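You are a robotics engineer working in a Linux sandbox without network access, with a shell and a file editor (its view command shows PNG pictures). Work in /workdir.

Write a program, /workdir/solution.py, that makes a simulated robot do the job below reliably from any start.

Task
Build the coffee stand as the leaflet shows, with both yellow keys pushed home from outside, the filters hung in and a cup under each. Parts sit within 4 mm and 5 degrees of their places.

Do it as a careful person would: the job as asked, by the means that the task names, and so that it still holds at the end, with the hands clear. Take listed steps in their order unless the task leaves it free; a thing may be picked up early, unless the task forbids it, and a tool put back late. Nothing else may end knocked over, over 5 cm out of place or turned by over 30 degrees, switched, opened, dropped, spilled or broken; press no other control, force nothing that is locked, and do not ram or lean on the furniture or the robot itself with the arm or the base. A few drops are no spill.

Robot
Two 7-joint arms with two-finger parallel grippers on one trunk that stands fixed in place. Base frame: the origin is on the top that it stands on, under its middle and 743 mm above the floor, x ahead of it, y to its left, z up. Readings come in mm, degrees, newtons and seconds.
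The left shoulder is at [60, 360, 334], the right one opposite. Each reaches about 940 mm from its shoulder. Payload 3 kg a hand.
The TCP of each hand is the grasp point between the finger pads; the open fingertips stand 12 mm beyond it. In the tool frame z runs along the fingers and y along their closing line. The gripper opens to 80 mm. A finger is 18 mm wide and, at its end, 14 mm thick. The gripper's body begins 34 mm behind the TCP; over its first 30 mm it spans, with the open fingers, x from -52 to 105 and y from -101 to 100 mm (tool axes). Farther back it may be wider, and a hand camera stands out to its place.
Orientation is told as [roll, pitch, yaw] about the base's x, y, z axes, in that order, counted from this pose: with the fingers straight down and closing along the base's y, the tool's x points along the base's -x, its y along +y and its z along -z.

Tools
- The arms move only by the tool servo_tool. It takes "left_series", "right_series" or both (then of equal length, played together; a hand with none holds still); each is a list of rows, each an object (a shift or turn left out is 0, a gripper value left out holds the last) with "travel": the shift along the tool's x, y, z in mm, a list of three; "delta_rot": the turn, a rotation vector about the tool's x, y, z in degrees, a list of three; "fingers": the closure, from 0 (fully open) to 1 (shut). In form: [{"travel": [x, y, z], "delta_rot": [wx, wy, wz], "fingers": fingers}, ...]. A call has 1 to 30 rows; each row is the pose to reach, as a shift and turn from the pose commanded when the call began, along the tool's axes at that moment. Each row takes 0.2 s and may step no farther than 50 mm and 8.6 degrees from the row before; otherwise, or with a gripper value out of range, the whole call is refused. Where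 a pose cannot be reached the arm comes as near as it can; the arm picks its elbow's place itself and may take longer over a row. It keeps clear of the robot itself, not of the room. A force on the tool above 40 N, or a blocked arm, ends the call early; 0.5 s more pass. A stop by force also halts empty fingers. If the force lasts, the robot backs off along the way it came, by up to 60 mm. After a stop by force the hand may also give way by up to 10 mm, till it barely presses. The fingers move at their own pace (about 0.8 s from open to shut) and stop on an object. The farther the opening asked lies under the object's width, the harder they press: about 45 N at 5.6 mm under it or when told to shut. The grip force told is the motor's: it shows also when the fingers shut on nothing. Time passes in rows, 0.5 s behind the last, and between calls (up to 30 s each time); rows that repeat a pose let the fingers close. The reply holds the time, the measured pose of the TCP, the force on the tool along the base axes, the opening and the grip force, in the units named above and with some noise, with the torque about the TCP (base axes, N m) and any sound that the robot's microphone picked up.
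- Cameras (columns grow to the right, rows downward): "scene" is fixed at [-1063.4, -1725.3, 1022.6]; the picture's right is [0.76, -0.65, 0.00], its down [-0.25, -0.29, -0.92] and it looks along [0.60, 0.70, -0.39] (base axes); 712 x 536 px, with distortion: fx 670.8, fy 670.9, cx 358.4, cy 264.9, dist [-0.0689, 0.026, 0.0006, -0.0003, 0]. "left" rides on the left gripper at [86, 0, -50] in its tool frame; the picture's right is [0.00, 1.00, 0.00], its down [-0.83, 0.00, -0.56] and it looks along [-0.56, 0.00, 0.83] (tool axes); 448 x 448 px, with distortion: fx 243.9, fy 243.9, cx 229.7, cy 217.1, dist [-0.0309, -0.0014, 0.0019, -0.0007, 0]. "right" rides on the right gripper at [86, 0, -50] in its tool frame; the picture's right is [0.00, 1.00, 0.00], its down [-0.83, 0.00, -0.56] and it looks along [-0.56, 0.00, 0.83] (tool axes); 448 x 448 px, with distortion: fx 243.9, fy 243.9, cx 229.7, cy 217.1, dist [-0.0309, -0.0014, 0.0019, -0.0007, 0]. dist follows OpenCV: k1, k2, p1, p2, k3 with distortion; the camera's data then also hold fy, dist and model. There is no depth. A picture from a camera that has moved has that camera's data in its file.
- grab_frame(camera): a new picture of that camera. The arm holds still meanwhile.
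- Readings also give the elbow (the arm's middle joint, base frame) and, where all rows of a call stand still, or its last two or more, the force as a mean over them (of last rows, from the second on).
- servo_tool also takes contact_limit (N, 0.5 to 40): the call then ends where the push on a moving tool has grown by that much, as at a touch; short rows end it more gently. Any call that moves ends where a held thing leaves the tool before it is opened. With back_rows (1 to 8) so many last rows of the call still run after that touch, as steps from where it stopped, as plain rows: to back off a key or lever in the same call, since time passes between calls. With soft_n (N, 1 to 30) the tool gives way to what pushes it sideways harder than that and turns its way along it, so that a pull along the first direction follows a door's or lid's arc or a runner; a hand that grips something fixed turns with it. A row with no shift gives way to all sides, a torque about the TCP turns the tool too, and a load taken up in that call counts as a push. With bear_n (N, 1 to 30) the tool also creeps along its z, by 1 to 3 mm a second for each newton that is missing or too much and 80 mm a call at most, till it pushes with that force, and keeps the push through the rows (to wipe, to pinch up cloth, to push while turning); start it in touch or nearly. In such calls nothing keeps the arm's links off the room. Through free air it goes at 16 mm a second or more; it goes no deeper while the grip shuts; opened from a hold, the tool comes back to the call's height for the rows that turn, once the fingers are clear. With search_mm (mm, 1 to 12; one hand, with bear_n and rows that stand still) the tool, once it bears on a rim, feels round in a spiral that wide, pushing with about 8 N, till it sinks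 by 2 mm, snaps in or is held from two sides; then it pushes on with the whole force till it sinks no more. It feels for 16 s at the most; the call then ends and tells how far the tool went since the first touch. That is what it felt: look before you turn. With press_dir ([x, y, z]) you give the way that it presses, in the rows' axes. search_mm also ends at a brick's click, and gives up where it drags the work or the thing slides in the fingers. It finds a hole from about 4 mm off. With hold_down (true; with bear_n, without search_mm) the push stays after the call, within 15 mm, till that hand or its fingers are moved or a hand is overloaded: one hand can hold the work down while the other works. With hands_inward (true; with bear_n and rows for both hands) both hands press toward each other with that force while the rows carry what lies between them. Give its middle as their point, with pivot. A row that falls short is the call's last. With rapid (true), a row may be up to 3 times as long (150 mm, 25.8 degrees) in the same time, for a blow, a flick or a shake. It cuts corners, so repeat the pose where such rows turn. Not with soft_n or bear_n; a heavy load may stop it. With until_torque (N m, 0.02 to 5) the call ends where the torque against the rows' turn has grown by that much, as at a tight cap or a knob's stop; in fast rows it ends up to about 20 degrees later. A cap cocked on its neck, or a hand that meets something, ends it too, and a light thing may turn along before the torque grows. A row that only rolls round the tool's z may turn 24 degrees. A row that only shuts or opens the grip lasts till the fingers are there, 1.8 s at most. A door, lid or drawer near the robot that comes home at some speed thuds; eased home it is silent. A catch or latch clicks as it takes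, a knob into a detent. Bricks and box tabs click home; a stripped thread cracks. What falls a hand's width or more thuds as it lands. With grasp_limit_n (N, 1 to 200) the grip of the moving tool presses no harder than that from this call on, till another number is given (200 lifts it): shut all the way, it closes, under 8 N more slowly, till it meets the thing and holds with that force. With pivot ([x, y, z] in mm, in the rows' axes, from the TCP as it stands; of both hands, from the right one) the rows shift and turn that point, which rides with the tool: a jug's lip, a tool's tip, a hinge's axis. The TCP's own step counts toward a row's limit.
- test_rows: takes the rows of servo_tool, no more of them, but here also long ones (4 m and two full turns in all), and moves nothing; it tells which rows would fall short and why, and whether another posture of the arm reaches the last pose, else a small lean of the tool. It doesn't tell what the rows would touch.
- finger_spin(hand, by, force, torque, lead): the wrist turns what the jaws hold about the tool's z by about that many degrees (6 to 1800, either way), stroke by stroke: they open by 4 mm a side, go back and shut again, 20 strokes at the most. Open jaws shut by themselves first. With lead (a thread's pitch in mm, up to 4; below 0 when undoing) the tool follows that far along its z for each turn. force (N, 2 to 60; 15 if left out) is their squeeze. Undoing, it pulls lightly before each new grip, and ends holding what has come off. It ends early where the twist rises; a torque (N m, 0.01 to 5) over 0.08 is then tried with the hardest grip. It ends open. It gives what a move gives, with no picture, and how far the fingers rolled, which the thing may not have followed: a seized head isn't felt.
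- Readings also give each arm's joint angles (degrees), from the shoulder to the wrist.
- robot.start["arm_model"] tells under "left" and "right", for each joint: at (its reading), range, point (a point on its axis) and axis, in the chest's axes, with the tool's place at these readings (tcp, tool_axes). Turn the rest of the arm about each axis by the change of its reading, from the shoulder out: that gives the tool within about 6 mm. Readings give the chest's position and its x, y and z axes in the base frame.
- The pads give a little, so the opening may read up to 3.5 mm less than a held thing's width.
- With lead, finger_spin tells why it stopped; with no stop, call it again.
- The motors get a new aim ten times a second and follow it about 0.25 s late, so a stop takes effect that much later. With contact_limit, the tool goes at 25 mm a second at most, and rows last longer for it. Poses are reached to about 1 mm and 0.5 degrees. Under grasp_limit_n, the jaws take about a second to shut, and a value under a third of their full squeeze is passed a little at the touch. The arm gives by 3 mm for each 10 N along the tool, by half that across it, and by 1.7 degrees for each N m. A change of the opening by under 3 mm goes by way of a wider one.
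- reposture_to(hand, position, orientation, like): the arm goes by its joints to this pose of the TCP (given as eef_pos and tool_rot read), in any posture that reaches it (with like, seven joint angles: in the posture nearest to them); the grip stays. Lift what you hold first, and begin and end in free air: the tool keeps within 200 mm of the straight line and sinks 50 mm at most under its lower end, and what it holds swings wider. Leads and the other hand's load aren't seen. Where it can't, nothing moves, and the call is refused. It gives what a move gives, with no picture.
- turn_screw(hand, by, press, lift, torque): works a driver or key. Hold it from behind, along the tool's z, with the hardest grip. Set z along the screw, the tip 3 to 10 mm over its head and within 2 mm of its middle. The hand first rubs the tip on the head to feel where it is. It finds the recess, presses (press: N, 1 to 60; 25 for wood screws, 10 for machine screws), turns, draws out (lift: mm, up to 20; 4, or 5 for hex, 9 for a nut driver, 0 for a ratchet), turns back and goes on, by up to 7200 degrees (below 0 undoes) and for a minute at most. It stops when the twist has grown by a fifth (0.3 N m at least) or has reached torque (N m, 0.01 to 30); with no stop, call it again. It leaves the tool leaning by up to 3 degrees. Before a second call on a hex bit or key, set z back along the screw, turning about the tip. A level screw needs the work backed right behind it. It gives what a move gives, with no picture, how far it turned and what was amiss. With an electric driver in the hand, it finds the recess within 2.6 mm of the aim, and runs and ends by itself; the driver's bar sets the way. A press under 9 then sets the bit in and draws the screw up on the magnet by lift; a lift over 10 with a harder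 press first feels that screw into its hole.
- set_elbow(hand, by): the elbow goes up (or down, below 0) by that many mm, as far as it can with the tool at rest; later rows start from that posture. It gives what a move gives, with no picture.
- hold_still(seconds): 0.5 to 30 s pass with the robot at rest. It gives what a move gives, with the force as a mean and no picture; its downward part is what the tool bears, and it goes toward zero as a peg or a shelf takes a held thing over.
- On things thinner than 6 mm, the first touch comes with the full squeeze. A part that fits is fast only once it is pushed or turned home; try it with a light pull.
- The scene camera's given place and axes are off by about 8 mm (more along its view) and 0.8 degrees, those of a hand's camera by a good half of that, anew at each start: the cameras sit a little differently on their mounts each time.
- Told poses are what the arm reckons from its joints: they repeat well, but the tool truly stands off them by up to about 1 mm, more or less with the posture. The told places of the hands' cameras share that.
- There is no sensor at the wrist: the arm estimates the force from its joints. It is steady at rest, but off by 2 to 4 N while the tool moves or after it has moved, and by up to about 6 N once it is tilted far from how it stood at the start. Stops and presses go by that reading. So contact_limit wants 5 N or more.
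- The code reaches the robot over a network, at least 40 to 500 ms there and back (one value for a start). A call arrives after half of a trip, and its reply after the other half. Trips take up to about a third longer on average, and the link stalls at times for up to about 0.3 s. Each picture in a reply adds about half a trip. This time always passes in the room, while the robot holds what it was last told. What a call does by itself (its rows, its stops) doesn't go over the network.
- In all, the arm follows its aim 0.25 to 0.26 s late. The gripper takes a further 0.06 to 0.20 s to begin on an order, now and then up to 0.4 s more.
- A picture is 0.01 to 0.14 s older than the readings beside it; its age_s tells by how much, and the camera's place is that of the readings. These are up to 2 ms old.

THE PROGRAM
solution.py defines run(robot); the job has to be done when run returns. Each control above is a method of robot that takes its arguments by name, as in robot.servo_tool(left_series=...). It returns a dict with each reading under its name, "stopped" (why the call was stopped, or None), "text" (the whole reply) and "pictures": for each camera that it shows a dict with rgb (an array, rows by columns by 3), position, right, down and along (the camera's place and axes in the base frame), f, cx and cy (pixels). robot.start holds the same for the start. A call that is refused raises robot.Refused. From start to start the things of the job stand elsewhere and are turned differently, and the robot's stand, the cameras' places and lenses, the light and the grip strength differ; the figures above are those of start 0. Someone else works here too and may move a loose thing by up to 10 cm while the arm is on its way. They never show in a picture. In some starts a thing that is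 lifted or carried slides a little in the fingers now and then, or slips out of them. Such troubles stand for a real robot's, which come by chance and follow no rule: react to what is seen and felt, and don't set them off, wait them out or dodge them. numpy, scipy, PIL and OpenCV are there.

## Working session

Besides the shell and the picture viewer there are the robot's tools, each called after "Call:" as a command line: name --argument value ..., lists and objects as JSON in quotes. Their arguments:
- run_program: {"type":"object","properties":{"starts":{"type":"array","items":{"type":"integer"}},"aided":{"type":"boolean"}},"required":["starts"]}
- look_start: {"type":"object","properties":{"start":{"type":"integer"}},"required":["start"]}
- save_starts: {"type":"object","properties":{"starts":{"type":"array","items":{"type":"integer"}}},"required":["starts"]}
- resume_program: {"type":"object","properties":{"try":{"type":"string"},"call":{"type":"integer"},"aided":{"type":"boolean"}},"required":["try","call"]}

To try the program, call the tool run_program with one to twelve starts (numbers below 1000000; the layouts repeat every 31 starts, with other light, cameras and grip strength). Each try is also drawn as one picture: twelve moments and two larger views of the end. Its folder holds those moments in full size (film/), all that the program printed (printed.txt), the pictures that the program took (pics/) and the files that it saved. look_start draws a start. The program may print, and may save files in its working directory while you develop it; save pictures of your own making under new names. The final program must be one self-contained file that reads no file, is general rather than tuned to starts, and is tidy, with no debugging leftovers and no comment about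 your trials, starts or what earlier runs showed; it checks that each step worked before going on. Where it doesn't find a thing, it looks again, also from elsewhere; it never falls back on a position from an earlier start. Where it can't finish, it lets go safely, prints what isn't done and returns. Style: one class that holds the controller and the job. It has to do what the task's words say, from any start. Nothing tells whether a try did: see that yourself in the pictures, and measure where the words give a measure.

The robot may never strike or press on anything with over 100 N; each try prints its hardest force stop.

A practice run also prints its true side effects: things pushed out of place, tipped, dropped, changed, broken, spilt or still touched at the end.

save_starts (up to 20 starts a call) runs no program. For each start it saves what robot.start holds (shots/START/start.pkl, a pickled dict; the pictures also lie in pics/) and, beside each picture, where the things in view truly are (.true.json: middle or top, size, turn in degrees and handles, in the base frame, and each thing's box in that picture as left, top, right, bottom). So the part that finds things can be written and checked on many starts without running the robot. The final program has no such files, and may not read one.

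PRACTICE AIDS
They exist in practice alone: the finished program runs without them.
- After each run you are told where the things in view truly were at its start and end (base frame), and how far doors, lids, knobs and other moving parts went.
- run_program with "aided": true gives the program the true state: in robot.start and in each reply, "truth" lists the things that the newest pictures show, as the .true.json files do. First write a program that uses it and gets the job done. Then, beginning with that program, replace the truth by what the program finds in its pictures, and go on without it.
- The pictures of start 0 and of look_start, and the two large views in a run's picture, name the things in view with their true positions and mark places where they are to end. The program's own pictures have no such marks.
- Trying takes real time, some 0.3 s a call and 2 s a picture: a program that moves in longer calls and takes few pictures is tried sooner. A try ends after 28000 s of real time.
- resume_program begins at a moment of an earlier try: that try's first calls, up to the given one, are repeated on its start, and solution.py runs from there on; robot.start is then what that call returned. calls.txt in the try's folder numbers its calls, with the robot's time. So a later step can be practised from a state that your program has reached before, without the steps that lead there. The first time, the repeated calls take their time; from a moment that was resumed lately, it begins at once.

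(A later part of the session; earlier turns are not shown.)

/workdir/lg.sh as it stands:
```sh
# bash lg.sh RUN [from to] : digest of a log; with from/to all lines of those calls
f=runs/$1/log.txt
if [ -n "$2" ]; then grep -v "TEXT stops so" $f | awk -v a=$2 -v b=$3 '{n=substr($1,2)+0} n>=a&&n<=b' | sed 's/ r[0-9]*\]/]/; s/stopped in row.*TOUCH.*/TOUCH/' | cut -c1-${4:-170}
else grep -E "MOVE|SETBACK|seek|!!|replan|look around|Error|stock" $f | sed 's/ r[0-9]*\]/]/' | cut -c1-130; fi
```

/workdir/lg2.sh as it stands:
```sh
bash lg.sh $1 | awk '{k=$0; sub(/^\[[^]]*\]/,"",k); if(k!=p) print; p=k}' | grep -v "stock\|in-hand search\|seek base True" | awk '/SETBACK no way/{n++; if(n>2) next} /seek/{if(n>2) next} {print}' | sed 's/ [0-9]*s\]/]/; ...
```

View /workdir/runs/021_start49/film.png

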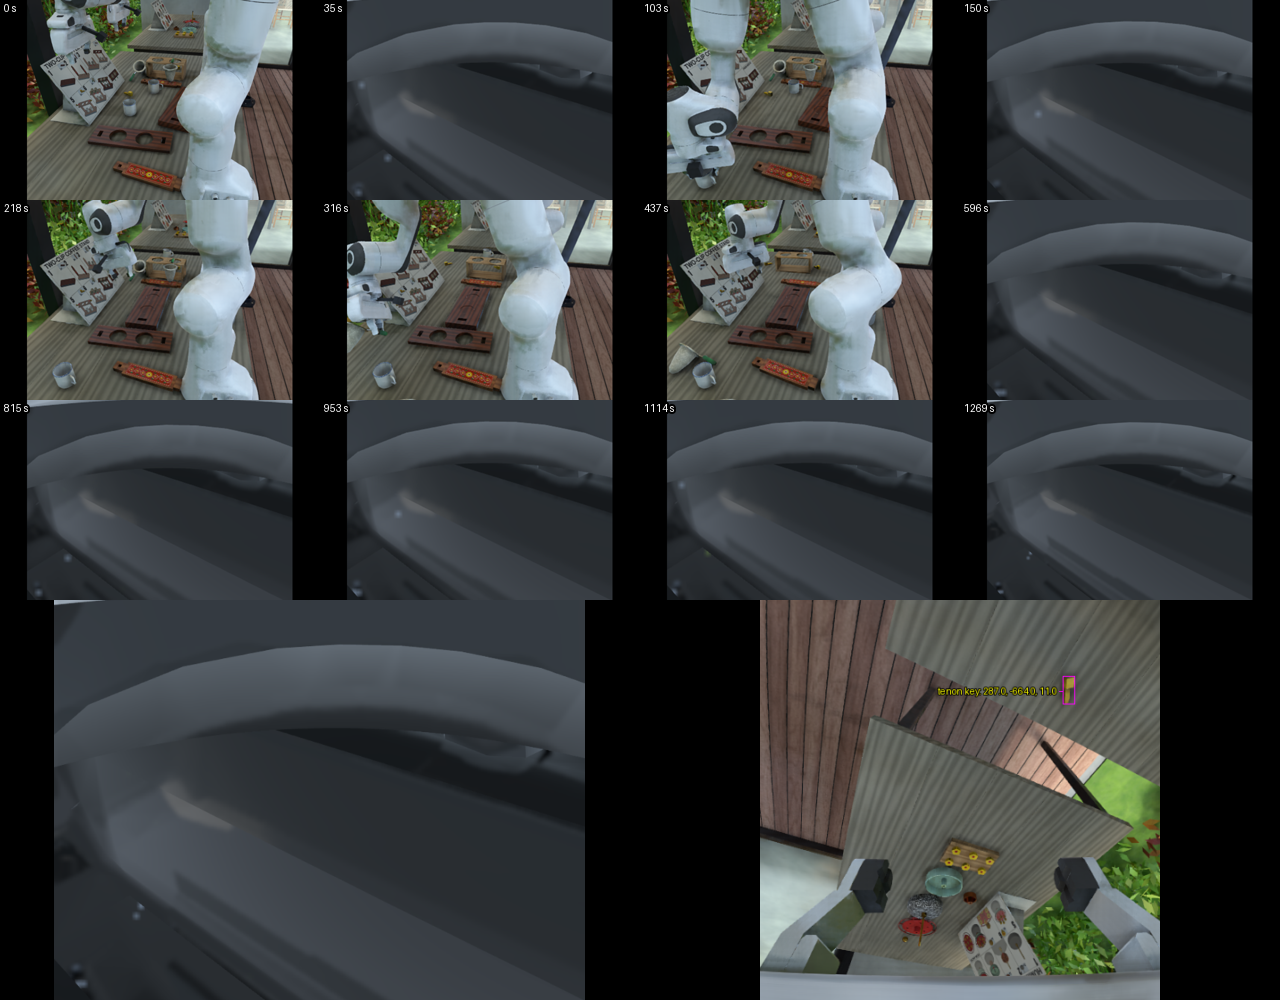

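```bash
cd /workdir; bash lg.sh 021_start49 444 600 220; sed -n '395,432p' runs/021_start49/calls.txt | cut -c1-260
```

```text
[444 732s]   look l
[444 732s] confirm board 0.82 410 [0.2 0.1]
[444 732s] set board True [0.2 0.1]
[444 732s]     truth [([453.0, 265.0, 7.0], 174.0, 0)] [([327.0, -22.0, 15.0], -90.0)] mine [([451.8, 265.0, 7.0], 174)]
[444 732s] CHECKPOINT 444
[444 732s] MOVE board right to -1 True [326.8 -18.9 200. ] cost 0.4 w 38
[445 735s]   repos l dq=1 [424.1 625.  276.5] F [-0.2 -0.9  0.4] op 59.9 
[446 738s]   repos l dq=1 [ 95.5 762.3 458.7] F [ 1.2  0.  -1.4] op 59.9 
[447 739s]   servo r  [  95.6 -763.1  459.1] F [ 0.  -2.1 -0.7] op 59.9 
[448 741s]   repos r dq=3 [  81.5 -609.   657.7] F [ 0.  -1.9  0.4] op 59.9 
[449 744s]   repos r dq=0 [ 505.9 -535.9  662.6] F [-0.2 -1.1 -0.8] op 59.9 
[450 746s]   repos r dq=3 [609.8  57.  599.8] F [-0.4 -1.3 -1.2] op 59.9 
[451 748s]   repos r dq=1 [451.4 263.9 103.8] F [ 0.6 -1.8  0.2] op 59.9 
[452 748s]   look r
[452 748s] confirm board 0.78 467 [1.6 0.1]
[453 751s]   servo r  [453.4 266.7  53.8] F [-0.1 -1.9  0.7] op 59.9 
[454 753s]   servo r contac=7 [452.8 266.6  13.8] F [-0.4 -2.5  0.4] op 59.9 
[455 755s]   servo r  [452.8 266.5  13.7] F [-1.  -2.6  0.4] op 35.9 
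[456 756s]   servo r contac=25 [452.7 266.8  23.9] F [-0.4 -2.  -2.9] op 35.9 
[457 758s]   servo r  [453.3 266.1 103.5] F [ 0.8 -0.7 -5. ] op 35.9 
[458 758s]   repos r dq=1 [453.  265.8 173.2] F [-0.1 -1.7 -3.8] op 35.9 
[459 760s]   repos r dq=2 [403.3 140.9 279.1] F [ 0.6 -1.7 -2.9] op 35.9 
[460 762s]   repos r dq=1 [327.1 -19.4 298.8] F [ 0.  -1.4 -3.4] op 35.9 
[461 762s]   look r
[461 762s] confirm board 0.72 321 [0.5 0.9]
[461 762s] stand [('ba', 0.43, 111), ('cu', 0.49, 130), ('cu', 0.41, 126), ('up', 0.65, 214), ('up', 0.5, 224)] [ 1.2 -0.9] 0.5
[462 763s]   servo r  [327.8 -19.1 298.7] F [-1.  -1.9 -4.5] op 35.9 
[463 764s]   servo r  [327.3 -19.8 263.8] F [ 0.2 -1.  -3.6] op 35.9 
[464 764s]   look r
[464 764s] confirm board 0.72 318 [0.5 0.2]
[464 764s] stand [('ba', 0.47, 124), ('cu', 0.52, 148), ('cu', 0.43, 152), ('up', 0.7, 180), ('up', 0.59, 193)] [ 0.9 -0.8] 0.5
[465 765s]   servo r  [328.2 -20.1 263.7] F [ 0.  -1.4 -3.4] op 35.9 
[466 768s]   servo r contac=8 [327.7 -19.7 214. ] F [ 0.6 -2.1 -3.5] op 35.9 TOUCH
[466 768s] sink short [0 0] 0.44
[467 770s]   servo r bear_n=20 [328.2 -18.  213.9] F [-1.9 -3.4 16.4] op 35.9 
[467 770s] plug short after press 0.34 [0.6 1.8 0.3]
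[468 771s]   servo r  [328.2 -18.  213.9] F [ 0.  -1.2 -1.2] op 59.9 
[469 772s]   servo r  [327.2 -19.4 229.7] F [-0.5 -1.2 -1.3] op 59.9 
[470 774s]   servo r  [325.6 -18.4 303.6] F [-0.3 -2.  -0.6] op 59.9 
[471 774s]   look r
[471 774s] stand [('ba', 0.55, 83), ('bo', 0.62, 430)] [ 0.1 -1.3] 0.2
[471 774s] confirm board 0.71 428 [1.9 0.8]
[471 774s] sits board True 1.9 0.8
[471 774s]     truth [([327.0, -21.0, 207.0], 90.0, 0)] [([327.0, -22.0, 15.0], -90.0)] mine [([327.9, -21.7, 206.4], 90)]
[471 774s] set board True [1.2 0.5]
[471 774s]     truth [([327.0, -21.0, 207.0], 90.0, 0)] [([327.0, -22.0, 15.0], -90.0)] mine [([326.8, -18.9, 207.0], 90)]
[471 774s] CHECKPOINT 471
[471 774s] MOVE key right to 1 True [326.2 113.1 214. ] cost 0.6 w 16
[472 780s]   servo r  [325.6 -18.3 303.5] F [-0.9 -1.9 -0.1] op 34.0 
[473 782s]   repos r dq=7 [ 541.  -175.6  256.8] F [-1.1 -1.6 -1.6] op 34.0 
[474 784s]   repos r dq=0 [ 633.9 -470.1  172.3] F [-1.2 -1.   0.1] op 34.0 
[475 785s]   repos r dq=1 [ 634.2 -469.4  103.1] F [-0.5  1.4  0.3] op 34.0 
[476 785s]   look r
[476 785s] confirm key 0.83 96 [0.4 0.2]
[477 787s]   servo r  [ 625.5 -477.6   54.3] F [ 0.1 -1.2  0.4] op 34.0 
[478 789s]   servo r contac=7 [ 617.3 -485.    15.7] F [ 0.1 -1.4 -0.4] op 34.0 
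[479 790s]   servo r  [ 617.2 -485.1   15.2] F [ 0.  -1.4 -0.3] op 15.7 
[480 791s]   servo r contac=25 [ 617.3 -485.    25.3] F [ 0.4 -1.1 -1. ] op 15.7 
[481 793s]   servo r  [ 616.7 -484.9  105.1] F [-1.2 -0.3  0. ] op 15.7 
[482 795s]   repos r dq=1 [ 558.6 -432.7  339.4] F [ 0.1 -1.3 -0.1] op 15.7 
[483 798s]   repos r dq=0 [326.3 166.9 279.8] F [-1.9 -1.7 -2.1] op 15.7 
[484 798s]   look r
[484 798s] confirm key 0.78 107 [0.8 0.1]
[484 798s] stand [('ba', 0.08, 4), ('bo', 0.46, 143), ('cu', 0.0, 0), ('cu', 0.35, 54), ('up', 0.66, 38), ('up', 0.0, 0)] [ 0.1 -1.4] 0.0
[485 800s]   servo r  [325.2 166.4 280. ] F [-1.9 -2.5 -1.2] op 15.7 
[486 801s]   servo r  [326.2 166.6 231.3] F [ 0.4 -0.2 -0.5] op 15.7 
[487 801s]   look r
[487 801s] confirm key 0.75 108 [0.2 0. ]
[487 801s] stand [('ba', 0.0, 0), ('bo', 0.41, 153), ('cu', 0.0, 0), ('cu', 0.3, 33), ('up', 0.35, 136), ('up', 0.0, 0)] [-0.  -1.2] 0.0
[488 802s]   servo r  [326.4 166.3 233.2] F [ 0.4  0.5 -1.5] op 15.7 
[489 803s]   servo r contac=6 [325.5 167.7 227.9] F [ 0.3  0.3 -0.9] op 15.7 TOUCH
[490 804s]   servo r  [326.1 165.9 229.1] F [ 0.5 -0.1 -1.3] op 15.7 
[491 806s]   servo r contac=9 [326.2 124.9 229.5] F [1.1 1.4 3.3] op 15.7 
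[491 806s] key level -1.1 short 1.07
[492 808s]   servo r  [326.1 124.1 228.4] F [-0.8 -1.3  2.9] op 33.8 
[493 809s]   servo r  [325.6 130.7 252.3] F [ 0.1 -2.4 -1.3] op 33.8 
[494 810s]   servo r  [326.6 147.8 316. ] F [-0.3 -0.7  0.2] op 33.8 
[495 810s]   look r
[495 810s] stand [('ba', 0.0, 0), ('bo', 0.29, 183)] [ 0.2 -0.1] 0.1
[495 810s] confirm key 0.73 69 [7.6 2.3]
[495 810s] sits key True 8.0 2.3
[495 810s]     truth [([326.0, 114.0, 225.0], 90.0, 0), ([277.0, -497.0, 11.0], 140.0, 0)] [([327.0, -22.0, 15.0], -90.0)] mine [([276.9, -497.4, 11.0], -39), ([326.8, 114.0, 224.0], -90)]
[495 810s] set key True [1.2 0. ]
[495 810s]     truth [([326.0, 114.0, 225.0], 90.0, 0), ([277.0, -497.0, 11.0], 140.0, 0)] [([327.0, -22.0, 15.0], -90.0)] mine [([276.9, -497.4, 11.0], -39), ([326.2, 106.1, 225.0], -90)]
[495 810s] CHECKPOINT 495
[495 810s] MOVE rack right to None False [ 506.3 -546.6    0. ] cost 13.9 w 38
[496 815s]   servo r  [326.7 147.7 316.9] F [-0.1 -0.4  0.4] op 59.7 
[497 817s]   repos r dq=8 [ 508.2 -173.   248.6] F [ 0.1 -1.3 -0.7] op 59.7 
[498 820s]   repos r dq=3 [ 415.7 -474.7  182.6] F [ 0.  -1.5 -0.6] op 59.7 
[499 820s]   look r
[499 820s] confirm rack 0.9 282 [0.5 0.1]
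[500 822s]   servo r  [ 413.9 -464.1  134.5] F [-0.9 -0.7  0.8] op 59.7 
[501 825s]   servo r contac=7 [ 414.4 -453.3   95.5] F [-1.1 -1.1 -0.6] op 59.7 
[502 826s]   servo r  [ 414.3 -453.2   95.5] F [ 0.7 -1.6 -0.4] op 35.9 
[503 828s]   servo r  [ 414.2 -452.6  104.3] F [-0.2 -2.1 -2.9] op 35.9 
[504 831s]   servo r  [ 460.5 -500.1  104.1] F [-0.8 -2.2 -2. ] op 35.9 
[505 835s]   servo r  [ 506.5 -546.3  105.7] F [-0.7 -0.8 -2. ] op 35.9 
[506 836s]   servo r contac=12 [ 506.8 -546.5   95.4] F [-0.6  0.   3.1] op 35.9 
[507 838s]   servo r  [ 506.6 -546.4   95.5] F [ 1.1 -1.1 -0.1] op 59.9 
[508 839s]   servo r  [ 511.3 -551.   117.8] F [ 1.6 -0.5 -0.1] op 59.9 
[509 840s]   servo r  [ 523.8 -562.1  182.3] F [-1.1 -1.9  0. ] op 59.9 
[509 840s] CHECKPOINT 509
[510 842s]   servo r  [ 523.9 -562.   182.2] F [-1.1 -1.8  0. ] op 79.9 
[511 843s]   repos r dq=2 [ 485.4 -605.2  206.3] F [-0.7 -2.  -0.4] op 79.9 
[512 845s]   repos r dq=6 [ 442.3 -642.1  231.5] F [-0.8 -1.6 -0.4] op 79.9 
[513 845s]   look r
[514 847s]   repos r dq=2 [ 482.6 -598.4  223.8] F [-0.8 -1.3 -0.4] op 79.9 
[515 848s]   repos r dq=3 [ 529.7 -537.3  224.9] F [-0.5 -1.  -1. ] op 79.9 
[516 850s]   repos r dq=4 [ 572.4 -451.1  231.3] F [ 0.2 -1.  -1.9] op 79.9 
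[517 850s]   look r
[518 852s]   repos r dq=0 [ 601.9 -610.9  230.9] F [-1.  -0.7 -0.7] op 79.9 
[519 852s]   look r
[519 852s] confirm rack 0.93 568 [1.2 0. ]
[519 852s] seek rack True [ 506.  -545.8   50. ] [-0. -0.  1.] 0.93 False
[519 852s]     truth [([506.0, -546.0, 50.0], -42.0, 0)] [([327.0, -22.0, 15.0], -90.0)] mine [([506.0, -545.8, 50.0], -132)]
[519 852s] MOVE key right to -1 True [ 327.4 -150.9  214. ] cost 1.9 w 16
[520 854s]   servo r  [ 602.2 -611.4  230.9] F [-1.2 -1.9 -0.5] op 34.0 
[521 856s]   repos r dq=2 [ 502.3 -602.9  217.7] F [-2.1 -1.1 -0.4] op 34.0 
[522 858s]   repos r dq=2 [ 397.4 -572.   195.3] F [-0.2 -2.3  0.5] op 34.0 
[523 860s]   repos r dq=1 [ 297.  -514.1  164.5] F [-0.8 -2.   0.6] op 34.0 
[524 861s]   repos r dq=2 [ 297.4 -513.6   95.3] F [-0.3 -1.6  0.1] op 34.0 
[525 861s]   look r
[525 861s] confirm key 0.84 87 [0.2 0.2]
[526 862s]   servo r  [ 278.  -498.7   50.4] F [-0.6 -1.9  1. ] op 34.0 
[527 864s]   servo r contac=7 [ 261.8 -485.3   17.2] F [-0.9 -1.4  1. ] op 34.0 
[528 866s]   servo r  [ 261.8 -485.4   17.2] F [-0.6 -1.2  0.9] op 15.7 
[529 867s]   servo r contac=25 [ 261.8 -485.2   27.1] F [-1.5 -1.9  0.1] op 15.7 
[530 869s]   servo r  [ 261.5 -485.2  107.6] F [-1.1 -0.7 -0.4] op 15.7 
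[531 871s]   repos r dq=1 [ 327.9 -204.3  281.5] F [ 0.  -1.  -2.1] op 15.7 
[532 871s]   look r
[532 871s] confirm key 0.63 59 [0.7 0.1]
[532 871s] !! in-hand search 0.63 [0.7 0.1]
[532 871s] stand [('ba', 0.2, 32), ('bo', 0.0, 0), ('cu', 0.0, 0), ('cu', 0.0, 0), ('up', 0.0, 0), ('up', 0.13, 42)] [ 0. -0.] 0.0
[532 871s] SETBACK holding the stand is not as it was
[533 875s]   repos r dq=0 [ 398.3 -412.1  198.8] F [-1.2 -1.8 -0.1] op 15.7 
[534 877s]   repos r dq=2 [ 278.1 -650.8  107. ] F [-0.5 -1.   0.1] op 15.7 
[535 877s]   look r
[535 877s] confirm key 0.71 59 [5.5 0.3]
[536 878s]   servo r  [ 276.  -647.2  112.3] F [-0.4 -1.6 -1. ] op 15.7 
[537 879s]   servo r  [ 275.3 -647.7   47. ] F [-0.9 -1.5  0.5] op 15.7 
[538 881s]   servo r contac=6 [ 275.6 -647.7   17.1] F [-2.  -2.2  1.9] op 15.7 
[538 881s] down short -4.76
[539 882s]   servo r  [ 275.6 -647.6   17. ] F [-2.  -1.9  1.3] op 33.5 
[540 884s]   servo r  [ 283.4 -657.7   38.8] F [-1.  -1.8  0.6] op 33.5 
[541 885s]   servo r  [ 301.9 -684.7   95.3] F [ 0.4 -1.7 -0.5] op 33.5 
[542 885s]   look r
[542 885s] confirm key 0.85 86 [2.7 0.1]
[542 885s] set key True [2.7 0.1]
[542 885s]     truth [([326.0, 114.0, 225.0], 90.0, 0), ([287.0, -664.0, 11.0], 126.0, 0)] [([327.0, -22.0, 15.0], -90.0)] mine [([287.1, -663.7, 11.0], -54), ([326.2, 106.1, 225.0], -90)]
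[542 885s] CHECKPOINT 542
[543 886s]   servo r  [ 302.  -684.7   95. ] F [ 0.2 -1.6 -0.8] op 79.9 
[544 888s]   repos r dq=0 [ 302.6 -685.4  235.2] F [-0.7 -2.2  1.3] op 79.9 
[545 890s]   repos r dq=0 [ 459.6 -307.   288.9] F [-0.9 -2.1 -0.1] op 79.9 
[546 892s]   repos r dq=0 [213.3   2.9 336.5] F [ 0.8 -2.  -0.1] op 79.9 
[547 894s]   repos r dq=3 [214.3   2.7 196.3] F [ 0.  -1.4 -1.1] op 79.9 
[548 894s]   look r
[549 895s]   repos r dq=0 [214.6   3.  266.8] F [-0.8  0.  -1.6] op 79.9 
[550 897s]   repos r dq=5 [281.1  21.1 274.5] F [ 1.  -0.8  0.3] op 79.9 
[551 899s]   repos r dq=6 [358.3  21.4 274.9] F [-1.2 -0.6  0. ] op 79.9 
[552 901s]   repos r dq=2 [440.2   2.7 266.4] F [-1.5 -0.6 -2.4] op 79.9 
[553 902s]   repos r dq=1 [440.    2.3 196.5] F [-1.2 -1.6 -0.8] op 79.9 
[554 902s]   look r
[555 904s]   repos r dq=1 [431.4  -7.3 196.3] F [-0.3 -1.2 -1. ] op 79.9 
[556 905s]   repos r dq=6 [440.4 -40.3 196.5] F [-0.8 -1.1  0.5] op 79.9 
[557 905s]   look r
[557 905s] confirm base 0.7 307 [3.1 0. ]
[557 905s] seek base True [327.8 -21.8  15. ] [0. 0. 1.] 0.7 False
[557 905s]     truth [([327.0, -22.0, 15.0], -90.0, 0)] [([327.0, -22.0, 15.0], -90.0)] mine [([327.8, -21.8, 15.0], 90)]
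[557 905s] stand [('ba', 0.76, 312), ('bo', 0.81, 197)] [ 0.1 -0. ] 0.0
[557 905s] confirm upright 0.59 495 [0.8 0.5]
[557 905s] sits upright True 1.1 0.5
[557 905s]     truth [([328.0, -147.0, 124.0], -90.0, 0), ([327.0, 103.0, 124.0], 90.0, 0)] [([327.0, -22.0, 15.0], -90.0)] mine [([326.6, 102.4, 124.0], -104), ([328.4, -146.8, 124.0], -74)]
[557 905s] stand [('ba', 0.76, 312), ('bo', 0.81, 197)] [ 0.1 -0. ] 0.0
[557 905s] confirm upright 0.63 523 [0.4 0.4]
[557 905s] sits upright True 0.3 0.4
[557 905s]     truth [([328.0, -147.0, 124.0], -90.0, 0), ([327.0, 103.0, 124.0], 90.0, 0)] [([327.0, -22.0, 15.0], -90.0)] mine [([327.2, 103.2, 124.0], -74), ([328.3, -146.9, 123.7], -19)]
[557 905s] stand [('ba', 0.76, 312), ('bo', 0.81, 197)] [ 0.1 -0. ] 0.0
[557 905s] confirm cup 0.84 457 [3.4 1.6]
[557 905s] sits cup True 3.8 1.6
[557 905s]     truth [([315.0, -71.0, 56.0], 179.0, 0), ([315.0, 33.0, 56.0], -178.0, 0)] [([327.0, -22.0, 15.0], -90.0)] mine [([316.9, -71.0, 58.1], 179), ([317.2, 30.1, 55.9], -180)]
[558 908s]   repos r dq=1 [430.4 -92.6 239.8] F [-0.5 -1.3  0.2] op 79.9 
[559 908s]   look r
[560 910s]   repos r dq=0 [ 513.2 -384.7  313.4] F [-0.8 -0.6  0.1] op 79.9 
[561 912s]   repos r dq=1 [ 377.  -658.6  386.5] F [-0.2 -2.8 -0.6] op 79.9 
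[562 914s]   repos r dq=1 [  95.6 -762.9  459.3] F [ 0.8 -2.   0.4] op 79.9 
[563 916s]   servo l  [ 95.5 763.2 458.8] F [-0.4 -1.3  0.3] op 79.9 
[564 918s]   repos l dq=1 [425.  598.8 392.9] F [ 0.  -1.4 -0.2] op 79.9 
[565 920s]   repos l dq=0 [496.2 231.1 326.9] F [ 0.1 -0.6  0.4] op 79.9 
[566 923s]   repos l dq=2 [262.  -49.3 264.2] F [-0.1  0.4  1.1] op 79.9 
[567 923s]   look l
[568 925s]   repos l dq=1 [382.8 -49.1 261. ] F [-0.8 -1.8 -1.7] op 79.9 
[569 925s]   look l
[569 925s] stand [('ba', 0.65, 230), ('bo', 0.82, 939)] [-0.2 -0.2] 0.1
[569 925s] confirm cup 0.72 438 [3.9 1.5]
[569 925s] sits cup True 4.1 1.5
[569 925s]     truth [([315.0, -71.0, 56.0], 179.0, 0), ([315.0, 33.0, 56.0], -178.0, 0)] [([327.0, -22.0, 15.0], -90.0)] mine [([316.1, -71.4, 58.8], 179), ([317.2, 30.1, 55.9], -180)]
[569 925s] seek cup True [316.1 -71.4  58.8] [0. 0. 1.] 0.72 False
[569 925s]     truth [([315.0, -71.0, 56.0], 179.0, 0), ([315.0, 33.0, 56.0], -178.0, 0)] [([327.0, -22.0, 15.0], -90.0)] mine [([317.2, 30.1, 55.9], -180), ([316.1, -71.4, 58.8], 179)]
[569 925s] stand [('ba', 0.65, 230), ('bo', 0.82, 939)] [-0.2 -0.2] 0.1
[569 925s] confirm cup 0.75 272 [3.6 2.9]
[569 925s] sits cup True 3.2 2.9
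[569 925s]     truth [([315.0, -71.0, 56.0], 179.0, 0), ([315.0, 33.0, 56.0], -178.0, 0)] [([327.0, -22.0, 15.0], -90.0)] mine [([315.8, 31.6, 58.3], -177), ([316.1, -71.4, 58.8], 179)]
[569 925s] stand [('ba', 0.65, 230), ('bo', 0.82, 939)] [-0.2 -0.2] 0.1
[569 925s] confirm board 0.82 942 [1.2 0.2]
[569 925s] sits board True 1.2 0.2
[569 925s]     truth [([327.0, -22.0, 207.0], 90.0, 0)] [([327.0, -22.0, 15.0], -90.0)] mine [([326.8, -22.5, 206.2], 90)]
[569 925s] stand [('ba', 0.65, 230), ('bo', 0.82, 939)] [-0.2 -0.2] 0.1
[569 925s] confirm key 0.0 0 [0. 0.]
[569 925s] sits key False 0.0 0.0
[569 925s]     truth [([326.0, 114.0, 225.0], 90.0, 0), ([287.0, -664.0, 11.0], 126.0, 0)] [([327.0, -22.0, 15.0], -90.0)] mine [([287.1, -663.7, 11.0], -54), ([327.2, 103.0, 225.0], -90)]
[570 928s]   repos l dq=1 [394.1 125.1 428.3] F [ 0.5 -0.9 -0.5] op 79.9 
[571 928s]   look l
[572 930s]   repos l dq=0 [262.8   8.  406.3] F [ 1.3 -0.2  0.1] op 79.9 
[573 930s]   look l
[574 932s]   repos l dq=0 [459.  277.5 423.3] F [ 1.1 -1.2  0.5] op 79.9 
[575 934s]   repos l dq=2 [386.2 602.  441.5] F [ 0.3 -0.8  0.6] op 79.9 
[576 936s]   repos l dq=1 [ 95.5 762.7 459.3] F [ 1.5 -1.2 -1. ] op 79.9 
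[577 939s]   repos r dq=1 [ 402.9 -651.8  451.1] F [-0.7 -0.6 -1.6] op 79.9 
[578 942s]   repos r dq=1 [ 555.2 -326.5  432.6] F [-1.8 -1.2  0.4] op 79.9 
[579 944s]   repos r dq=4 [422.2  38.6 406.2] F [-1.2 -2.2  0.1] op 79.9 
[580 944s]   look r
[580 944s] stand [('ba', 0.66, 154), ('bo', 0.79, 720)] [-0.1 -0.1] 0.1
[580 944s] confirm key 0.77 129 [11.   1.1]
[580 944s] sits key True 10.9 1.1
[580 944s]     truth [([326.0, 114.0, 225.0], 90.0, 0), ([287.0, -664.0, 11.0], 126.0, 0)] [([327.0, -22.0, 15.0], -90.0)] mine [([287.1, -663.7, 11.0], -54), ([326.4, 113.9, 223.7], -89)]
[580 944s] seek key True [327.2 103.2 225. ] [-0. -0.  1.] 0.77 True
[580 944s]     truth [([326.0, 114.0, 225.0], 90.0, 0), ([287.0, -664.0, 11.0], 126.0, 0)] [([327.0, -22.0, 15.0], -90.0)] mine [([287.1, -663.7, 11.0], -54), ([327.2, 103.2, 225.0], -90)]
[580 944s] SETBACK no way to put a cup in its place
[580 944s] CHECKPOINT 580
[581 947s]   repos r dq=2 [ 411.4 -135.6  239.9] F [-0.9 -2.8 -0.7] op 79.9 
[582 947s]   look r
[583 948s]   repos r dq=0 [ 411.8 -135.7  309.7] F [-0.6 -1.4  0.4] op 79.9 
[584 950s]   repos r dq=0 [308.7 -49.8 272.7] F [ 0.5 -1.  -2.3] op 79.9 
[585 950s]   look r
[586 952s]   repos r dq=1 [273.3 -46.7 261.1] F [ 0.2 -1.1 -1.8] op 79.9 
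[587 953s]   repos r dq=0 [238.2 -47.3 250.5] F [ 0.2 -0.7 -2.5] op 79.9 
[588 955s]   repos r dq=2 [203.6 -49.3 240.1] F [ 0.  -2.5 -1.6] op 79.9 
[589 955s]   look r
[589 955s] confirm cup 0.71 438 [0.3 0. ]
[589 955s] seek cup True [316.2 -71.1  58.8] [0. 0. 1.] 0.71 False
[589 955s]     truth [([315.0, -71.0, 56.0], 179.0, 0), ([315.0, 33.0, 56.0], -178.0, 0)] [([327.0, -22.0, 15.0], -90.0)] mine [([317.2, 30.1, 55.9], -180), ([316.2, -71.1, 58.8], 179)]
[589 955s] SETBACK no way to put a cup in its place
[589 955s] CHECKPOINT 589
[590 958s]   repos r dq=1 [261.4 -49.3 265.1] F [-1.1 -1.5 -1.5] op 79.9 
[591 958s]   look r
[592 959s]   repos r dq=0 [261.  -48.6 335.2] F [ 0.3  0.  -1.6] op 79.9 
[593 961s]   repos r dq=0 [314.7 -65.3 305.1] F [-0.7 -0.7 -0.6] op 79.9 
[594 962s]   repos r dq=2 [365.4 -94.6 274. ] F [-0.2 -0.6 -1. ] op 79.9 
[595 964s]   repos r dq=6 [ 411.2 -135.7  240.4] F [-0.8 -1.8 -0.4] op 79.9 
[596 964s]   look r
[597 965s]   repos r dq=1 [ 411.4 -135.5  310.6] F [-0.5 -1.8 -1.1] op 79.9 
[598 967s]   repos r dq=1 [309.  -48.8 272.3] F [ 1.4 -0.7 -2.3] op 79.9 
[599 967s]   look r
[599 967s] confirm cup 0.69 423 [0.1 0.2]
[599 967s] seek cup True [316.3 -71.1  58.8] [0. 0. 1.] 0.69 False
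[599 967s]     truth [([315.0, -71.0, 56.0], 179.0, 0), ([315.0, 33.0, 56.0], -178.0, 0)] [([327.0, -22.0, 15.0], -90.0)] mine [([317.2, 30.1, 55.9], -180), ([316.3, -71.1, 58.8], 179)]
[599 967s] SETBACK no way to put a cup in its place
[599 967s] CHECKPOINT 599
[600 967s]   look r
395 667.8 s grab_frame
396 669.5 s reposture_to
397 672.3 s reposture_to
398 674.3 s reposture_to
399 677.1 s reposture_to
400 679.1 s servo_tool
401 680.9 s reposture_to
402 683.4 s reposture_to
403 686.0 s reposture_to
404 686.0 s grab_frame
405 687.7 s servo_tool
406 689.9 s servo_tool
407 691.5 s servo_tool
408 692.7 s servo_tool
409 694.3 s servo_tool
410 697.2 s reposture_to
411 700.4 s reposture_to
412 701.7 s reposture_to
413 703.5 s reposture_to
414 705.3 s reposture_to
415 708.8 s reposture_to
416 710.7 s reposture_to
417 712.0 s reposture_to
418 718.4 s reposture_to
419 720.3 s reposture_to
420 721.9 s reposture_to
421 723.3 s reposture_to
422 723.4 s grab_frame
423 724.2 s servo_tool
424 726.0 s servo_tool
425 728.2 s servo_tool
426 729.1 s servo_tool
427 730.5 s servo_tool
428 731.7 s servo_tool
429 731.8 s grab_frame
430 735.2 s reposture_to
431 737.5 s reposture_to
432 738.6 s servo_tool
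```

```bash
cd /workdir; for s in 50 53 55 57 58 60 61 45 46 47 36; do echo == $s; bash lg2.sh 021_start$s 130 | grep -v 'MOVE'; done
```

```text
== 50
[136] replan
[192] SETBACK holding the upright has slid in the fingers
[485] SETBACK holding the filter has slid in the fingers
[493] SETBACK holding the left arm fell short of its aim
[500] SETBACK holding something is in the way of the filter
[509] SETBACK holding something is in the way of the filter
[515] SETBACK holding something is in the way of the filter
[520] SETBACK a thing could not be set down where it should be
[527] seek filter True [507.1 331.7 18.3] [-0.3 -0.9 0.3] 0.72 False
[606] seek rack True [ 303. -464.3 50. ] [-0. 0. 1.] 0.93 False
== 53
[95] SETBACK the base slipped out of the fingers
[119] SETBACK the base slipped out of the fingers
[139] seek cup True [ 383.4 -288.4 28.9] [-0. 0. 1.] 0.77 False
[178] SETBACK holding something is in the way of the filter
[195] seek filter True [ 376.7 -774.4 17.3] [-0.4 -0.9 0.3] 0.72 False
[231] SETBACK holding the upright has slid in the fingers
[362] SETBACK holding the key has slid in the fingers
[371] SETBACK holding something is in the way of the key
[374] !! stopped right [ 62.3 46. 2.4 86.4 -21.5 49.3 -27.5] [ 73. 42.3 -4.6 93.6 -39.8 41.3 -76.3]
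[376] !! stopped right [ 55.3 36.2 2.7 91.7 -20.2 51.9 -35.8] [ 73. 42.3 -4.6 93.6 -39.8 41.3 -76.3]
[378] !! stopped right [ 66.3 56.9 -2.1 68.6 -35.3 47.7 -87.7] [ 73. 42.3 -4.6 93.6 -39.8 41.3 -76.3]
[380] !! stopped right [ 69.8 34. -2.5 98.2 -40.1 44. -79.5] [ 73. 42.3 -4.6 93.6 -39.8 41.3 -76.3]
[380] SETBACK holding no free way for the right arm
[391] SETBACK holding something is in the way of the key
[403] SETBACK a thing could not be set down where it should be
[417] seek key True [564.2 245.2 11. ] [0. 0. 1.] 0.78 False
[429] SETBACK the key slipped out of the fingers
[479] seek key True [406.9 -17.9 8. ] [ 0. -1. -0.] 0.78 False
[537] seek key True [440.6 290. 8. ] [ 0. -1. -0.] 0.76 False
[581] SETBACK the key slipped out of the fingers
[602] seek key True [520. 121.3 8. ] [ 0. -1. -0.] 0.8 False
[638] seek key True [553.8 201.1 11. ] [0. 0. 1.] 0.73 False
[651] SETBACK holding the key has slid in the fingers
[741] seek filter True [285.7 -81.5 178.4] [-0. 0. 1.] 0.7 False
[798] seek filter True [ 118.6 -646.6 17.6] [-0.4 -0.9 0.3] 0.79 False
[813] SETBACK the filter slipped out of the fingers
[822] seek filter True [ 113.2 -615.9 17.6] [-0.3 -0.9 0.3] 0.78 False
[835] SETBACK holding the filter has slid in the fingers
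[924] !! stopped right [ 30.2 71.2 -141.6 150.7 33.2 114.2 -109.1] [ 33.2 72.7 -123.2 166.3 50.3 100. -111.4]
[926] !! stopped right [ 35.2 36.6 -124. 137. 42.2 114.8 -121.6] [ 33.2 72.7 -123.2 166.3 50.3 100. -111.4]
[928] !! stopped right [ 30.2 27.6 -116.3 117.2 46. 119.5 -106. ] [ 33.2 72.7 -123.2 166.3 50.3 100. -111.4]
[931] !! stopped right [ 36.1 36. -108.2 138. 44.4 101.3 -107.6] [ 33.2 72.7 -123.2 166.3 50.3 100. -111.4]
[936] seek rack True [ 204.4 -556.9 50. ] [ 0. -0. 1.] 0.93 False
== 55
[63] seek cup True [556.9 367.5 28.9] [ 0. -0. 1.] 0.67 False
[77] SETBACK holding the key has slid in the fingers
[83] SETBACK holding the key has slid in the fingers
[100] seek key True [358.5 509.6 11. ] [-0. -0. 1.] 0.76 False
[115] SETBACK holding the key has slid in the fingers
[120] SETBACK a thing could not be set down where it should be
[127] seek key True [ 495. -724.8 11. ] [ 0. -0. 1.] 0.75 False
[183] SETBACK the hand met something on its way in
[196] seek upright True [ 198.7 -303.5 7. ] [0. 0. 1.] 0.42 False
[204] replan
[217] seek upright True [ 184.5 -305.1 7. ] [0. 0. 1.] 0.61 False
[226] replan
[236] SETBACK the upright slipped out of the fingers
[250] seek upright True [ 191.8 -294.8 7. ] [-0. -0. 1.] 0.8 False
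[259] SETBACK the fingers did not find what they were to hold
[271] seek upright True [ 192. -294.8 7. ] [-0. 0. 1.] 0.8 False
[289] SETBACK holding something is in the way of the upright
[294] SETBACK a thing could not be set down where it should be
[303] seek upright True [629.5 227.5 7. ] [ 0. -0. 1.] 0.78 False
[586] seek filter True [ 313.9 -125.2 178.6] [ 0. -0. 1.] 0.7 True
[609] seek rack True [ 428.9 -592.5 50. ] [-0. 0. 1.] 0.86 False
[674] seek filter True [312.3 -21.2 178.7] [ 0. -0. 1.] 0.7 True
[701] seek rack True [ 350.7 -438.8 50. ] [-0. 0. 1.] 0.91 False
== 57
[92] SETBACK the fingers did not find what they were to hold
[103] seek key True [ 329.5 -307.2 11. ] [0. 0. 1.] 0.73 False
[113] SETBACK the upright slipped out of the fingers
[184] SETBACK holding the key has slid in the fingers
[187] !! stopped right [ 73.3 32.7 -6.5 102. -45.8 41.6 -77.6] [ 76.2 47.9 -7.5 85.5 -42. 43.4 -78.1]
[189] !! stopped right [ 67. 25.9 -6.6 104.5 -43.9 41. -86.9] [ 76.2 47.9 -7.5 85.5 -42. 43.4 -78.1]
[191] !! stopped right [ 63.7 19.4 -5.9 105.7 -41.3 43.6 -93.8] [ 76.2 47.9 -7.5 85.5 -42. 43.4 -78.1]
[193] !! stopped right [ 70.5 24.8 -4.6 111.5 -49.5 40.4 -75.7] [ 76.2 47.9 -7.5 85.5 -42. 43.4 -78.1]
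[193] SETBACK holding no free way for the right arm
[246] SETBACK the upright slipped out of the fingers
[256] seek upright True [ 231.6 -692.6 7. ] [0. 0. 1.] 0.84 False
[262] seek filter True [ 266.2 -561.1 64.8] [-0. 0. 1.] 0.72 False
[297] seek filter True [ 433.7 -414.3 17.9] [-0.3 0.9 0.3] 0.64 False
[518] seek key True [ 345.6 -191.6 225. ] [0. 0. 1.] 0.86 True
[553] replan
== 58
[405] replan
[479] SETBACK holding something is in the way of the filter
[497] seek filter True [ 102.8 -689.7 15.6] [-0.3 -0.9 0.3] 0.66 False
[583] seek rack True [ 333. -436.8 50. ] [ 0. -0. 1.] 0.94 False
== 60
[109] SETBACK the fingers did not find what they were to hold
[180] seek filter True [ 557.4 -604.5 17.9] [-0.3 0.9 0.3] 0.74 False
[212] seek filter True [ 70.5 -709.5 18.4] [-0.3 0.9 0.3] 0.79 False
[233] seek rack True [ 277.7 -605.3 50. ] [-0. 0. 1.] 0.93 False
[552] SETBACK holding the filter has slid in the fingers
[559] SETBACK holding something is in the way of the filter
[565] SETBACK holding something is in the way of the filter
[567] !! stopped right [ 55.4 50.5 7.4 78.5 -12.8 44.6 10.5] [ 77.7 42.3 -13.1 90.7 -58.4 35.9 53.4]
[569] !! stopped right [ 54.3 33.1 9.1 94.5 -11.9 46. 11.5] [ 77.7 42.3 -13.1 90.7 -58.4 35.9 53.4]
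[571] !! stopped right [ 75.2 32.2 -9.4 93.5 -55.9 41.1 45.8] [ 77.7 42.3 -13.1 90.7 -58.4 35.9 53.4]
[573] !! stopped right [ 72.1 29.6 -11.3 99.5 -53.9 44.2 47.7] [ 77.7 42.3 -13.1 90.7 -58.4 35.9 53.4]
[573] SETBACK holding no free way for the right arm
[580] SETBACK holding something is in the way of the filter
[585] SETBACK a thing could not be set down where it should be
[599] seek filter True [452.8 333.6 17.6] [-0.4 0.9 0.3] 0.82 False
[674] seek rack True [ 269.2 -517.6 50. ] [0. 0. 1.] 0.93 False
[693] seek key True [340. 82. 225.] [ 0. -0. 1.] 0.82 True
== 61
[67] SETBACK the fingers did not find what they were to hold
[75] seek key True [417.3 -56.7 11. ] [ 0. -0. 1.] 0.81 False
[90] SETBACK the key slipped out of the fingers
[98] seek key True [406.8 20.1 8. ] [0. 1. 0.] 0.77 False
[139] SETBACK the base slipped out of the fingers
[161] SETBACK the base slipped out of the fingers
== 45
[34] look around filter [816.4 -92.4 58.4]
[46] look around filter [848.2 -43.5 110.4]
[55] look around filter [830. 10. 20.]
[55] look around filter [ 870. -170. 20.]
[205] seek rack True [ 659.2 -511.9 50. ] [-0. -0. 1.] 0.94 False
[437] seek key True [ 351.7 -325.2 225. ] [ 0. -0. 1.] 0.71 False
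[453] SETBACK holding the key has slid in the fingers
[477] seek key True [239.9 87.6 11. ] [ 0. -0. 1.] 0.75 False
[501] SETBACK holding the key does not go in
[533] seek key True [ 530.8 -208. 11. ] [ 0. -0. 1.] 0.76 False
[610] seek rack True [ 556.2 -472.2 50. ] [-0. 0. 1.] 0.96 False
[643] seek filter True [ 262. -150.9 178.6] [0. 0. 1.] 0.69 True
[682] !! stopped right [-44.5 -15.5 87.6 113.4 5.7 98.9 -96.2] [ -81.8 72.3 134.7 149.8 -31.3 115.9 -115. ]
[714] seek filter True [ 293.7 -249.9 178.7] [0. 0. 1.] 0.7 True
== 46
[152] seek filter True [ 119. -771.7 18.3] [-0.4 0.9 0.3] 0.71 False
[173] seek rack True [ 103.5 -593.6 50. ] [-0. -0. 1.] 0.92 False
[238] SETBACK the cup slipped out of the fingers
[246] seek cup True [ 515.7 -845.9 22.8] [-0.5 -0.8 0. ] 0.74 False
[562] seek rack True [ 187.4 -540.2 50. ] [0. 0. 1.] 0.92 False
== 47
[136] seek rack True [ 401.2 -511.7 50. ] [-0. -0. 1.] 0.92 False
[232] SETBACK the fingers did not find what they were to hold
[240] seek cup True [453.2 -16.2 28.9] [-0. 0. 1.] 0.77 False
[367] seek key True [ 318.4 -149.6 225. ] [-0. 0. 1.] 0.79 False
[438] SETBACK holding the filter has slid in the fingers
[447] SETBACK holding something is in the way of the filter
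[455] SETBACK holding something is in the way of the filter
[463] SETBACK holding something is in the way of the filter
[466] SETBACK the filter slipped out of the fingers
[479] seek filter True [439.6 333.9 18.5] [-0.3 0.9 0.3] 0.81 False
[562] seek rack True [ 452.3 -511.3 50. ] [-0. -0. 1.] 0.94 False
[568] replan
[577] seek filter True [ 147.9 -482.5 19. ] [-0.3 -0.9 0.3] 0.77 False
[639] seek filter True [287.8 -71.5 178.6] [-0. 0. 1.] 0.68 True
[650] replan
[699] seek rack True [ 280.1 -441. 50. ] [-0. -0. 1.] 0.93 False
== 36
[49] SETBACK the board slipped out of the fingers
[57] seek board True [339.6 149.9 9.1] [0. 0. 1.] 0.77 False
[181] seek filter True [ 252.6 -422.2 18.8] [-0.3 -0.9 0.3] 0.75 False
[375] seek key True [ 317.8 -167.9 224.7] [ 0.2 -0. 1. ] 0.83 False
[487] !! stopped left [ 53.6 66.2 24.6 13.9 14.2 105.9 102.6] [ 55.1 33.8 -1.4 80.7 -24.7 141.2 62.3]
[489] !! stopped left [ 40. 52.5 23.3 29.6 17.7 109.5 95. ] [ 55.1 33.8 -1.4 80.7 -24.7 141.2 62.3]
[491] SETBACK holding no free way for the left arm
[492] !! stopped left [ 40. 52.5 23.3 29.6 17.7 109.5 95. ] [ 55.1 33.8 -1.4 80.7 -24.7 141.2 62.3]
[555] seek rack True [ 292.4 -637.8 50. ] [0. 0. 1.] 0.95 False
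[616] SETBACK holding the filter does not go in
[642] seek filter True [412.6 358.8 17.5] [-0.3 -0.9 0.3] 0.76 False
[723] seek rack True [ 369.3 -461.3 50. ] [0. 0. 1.] 0.95 False
```

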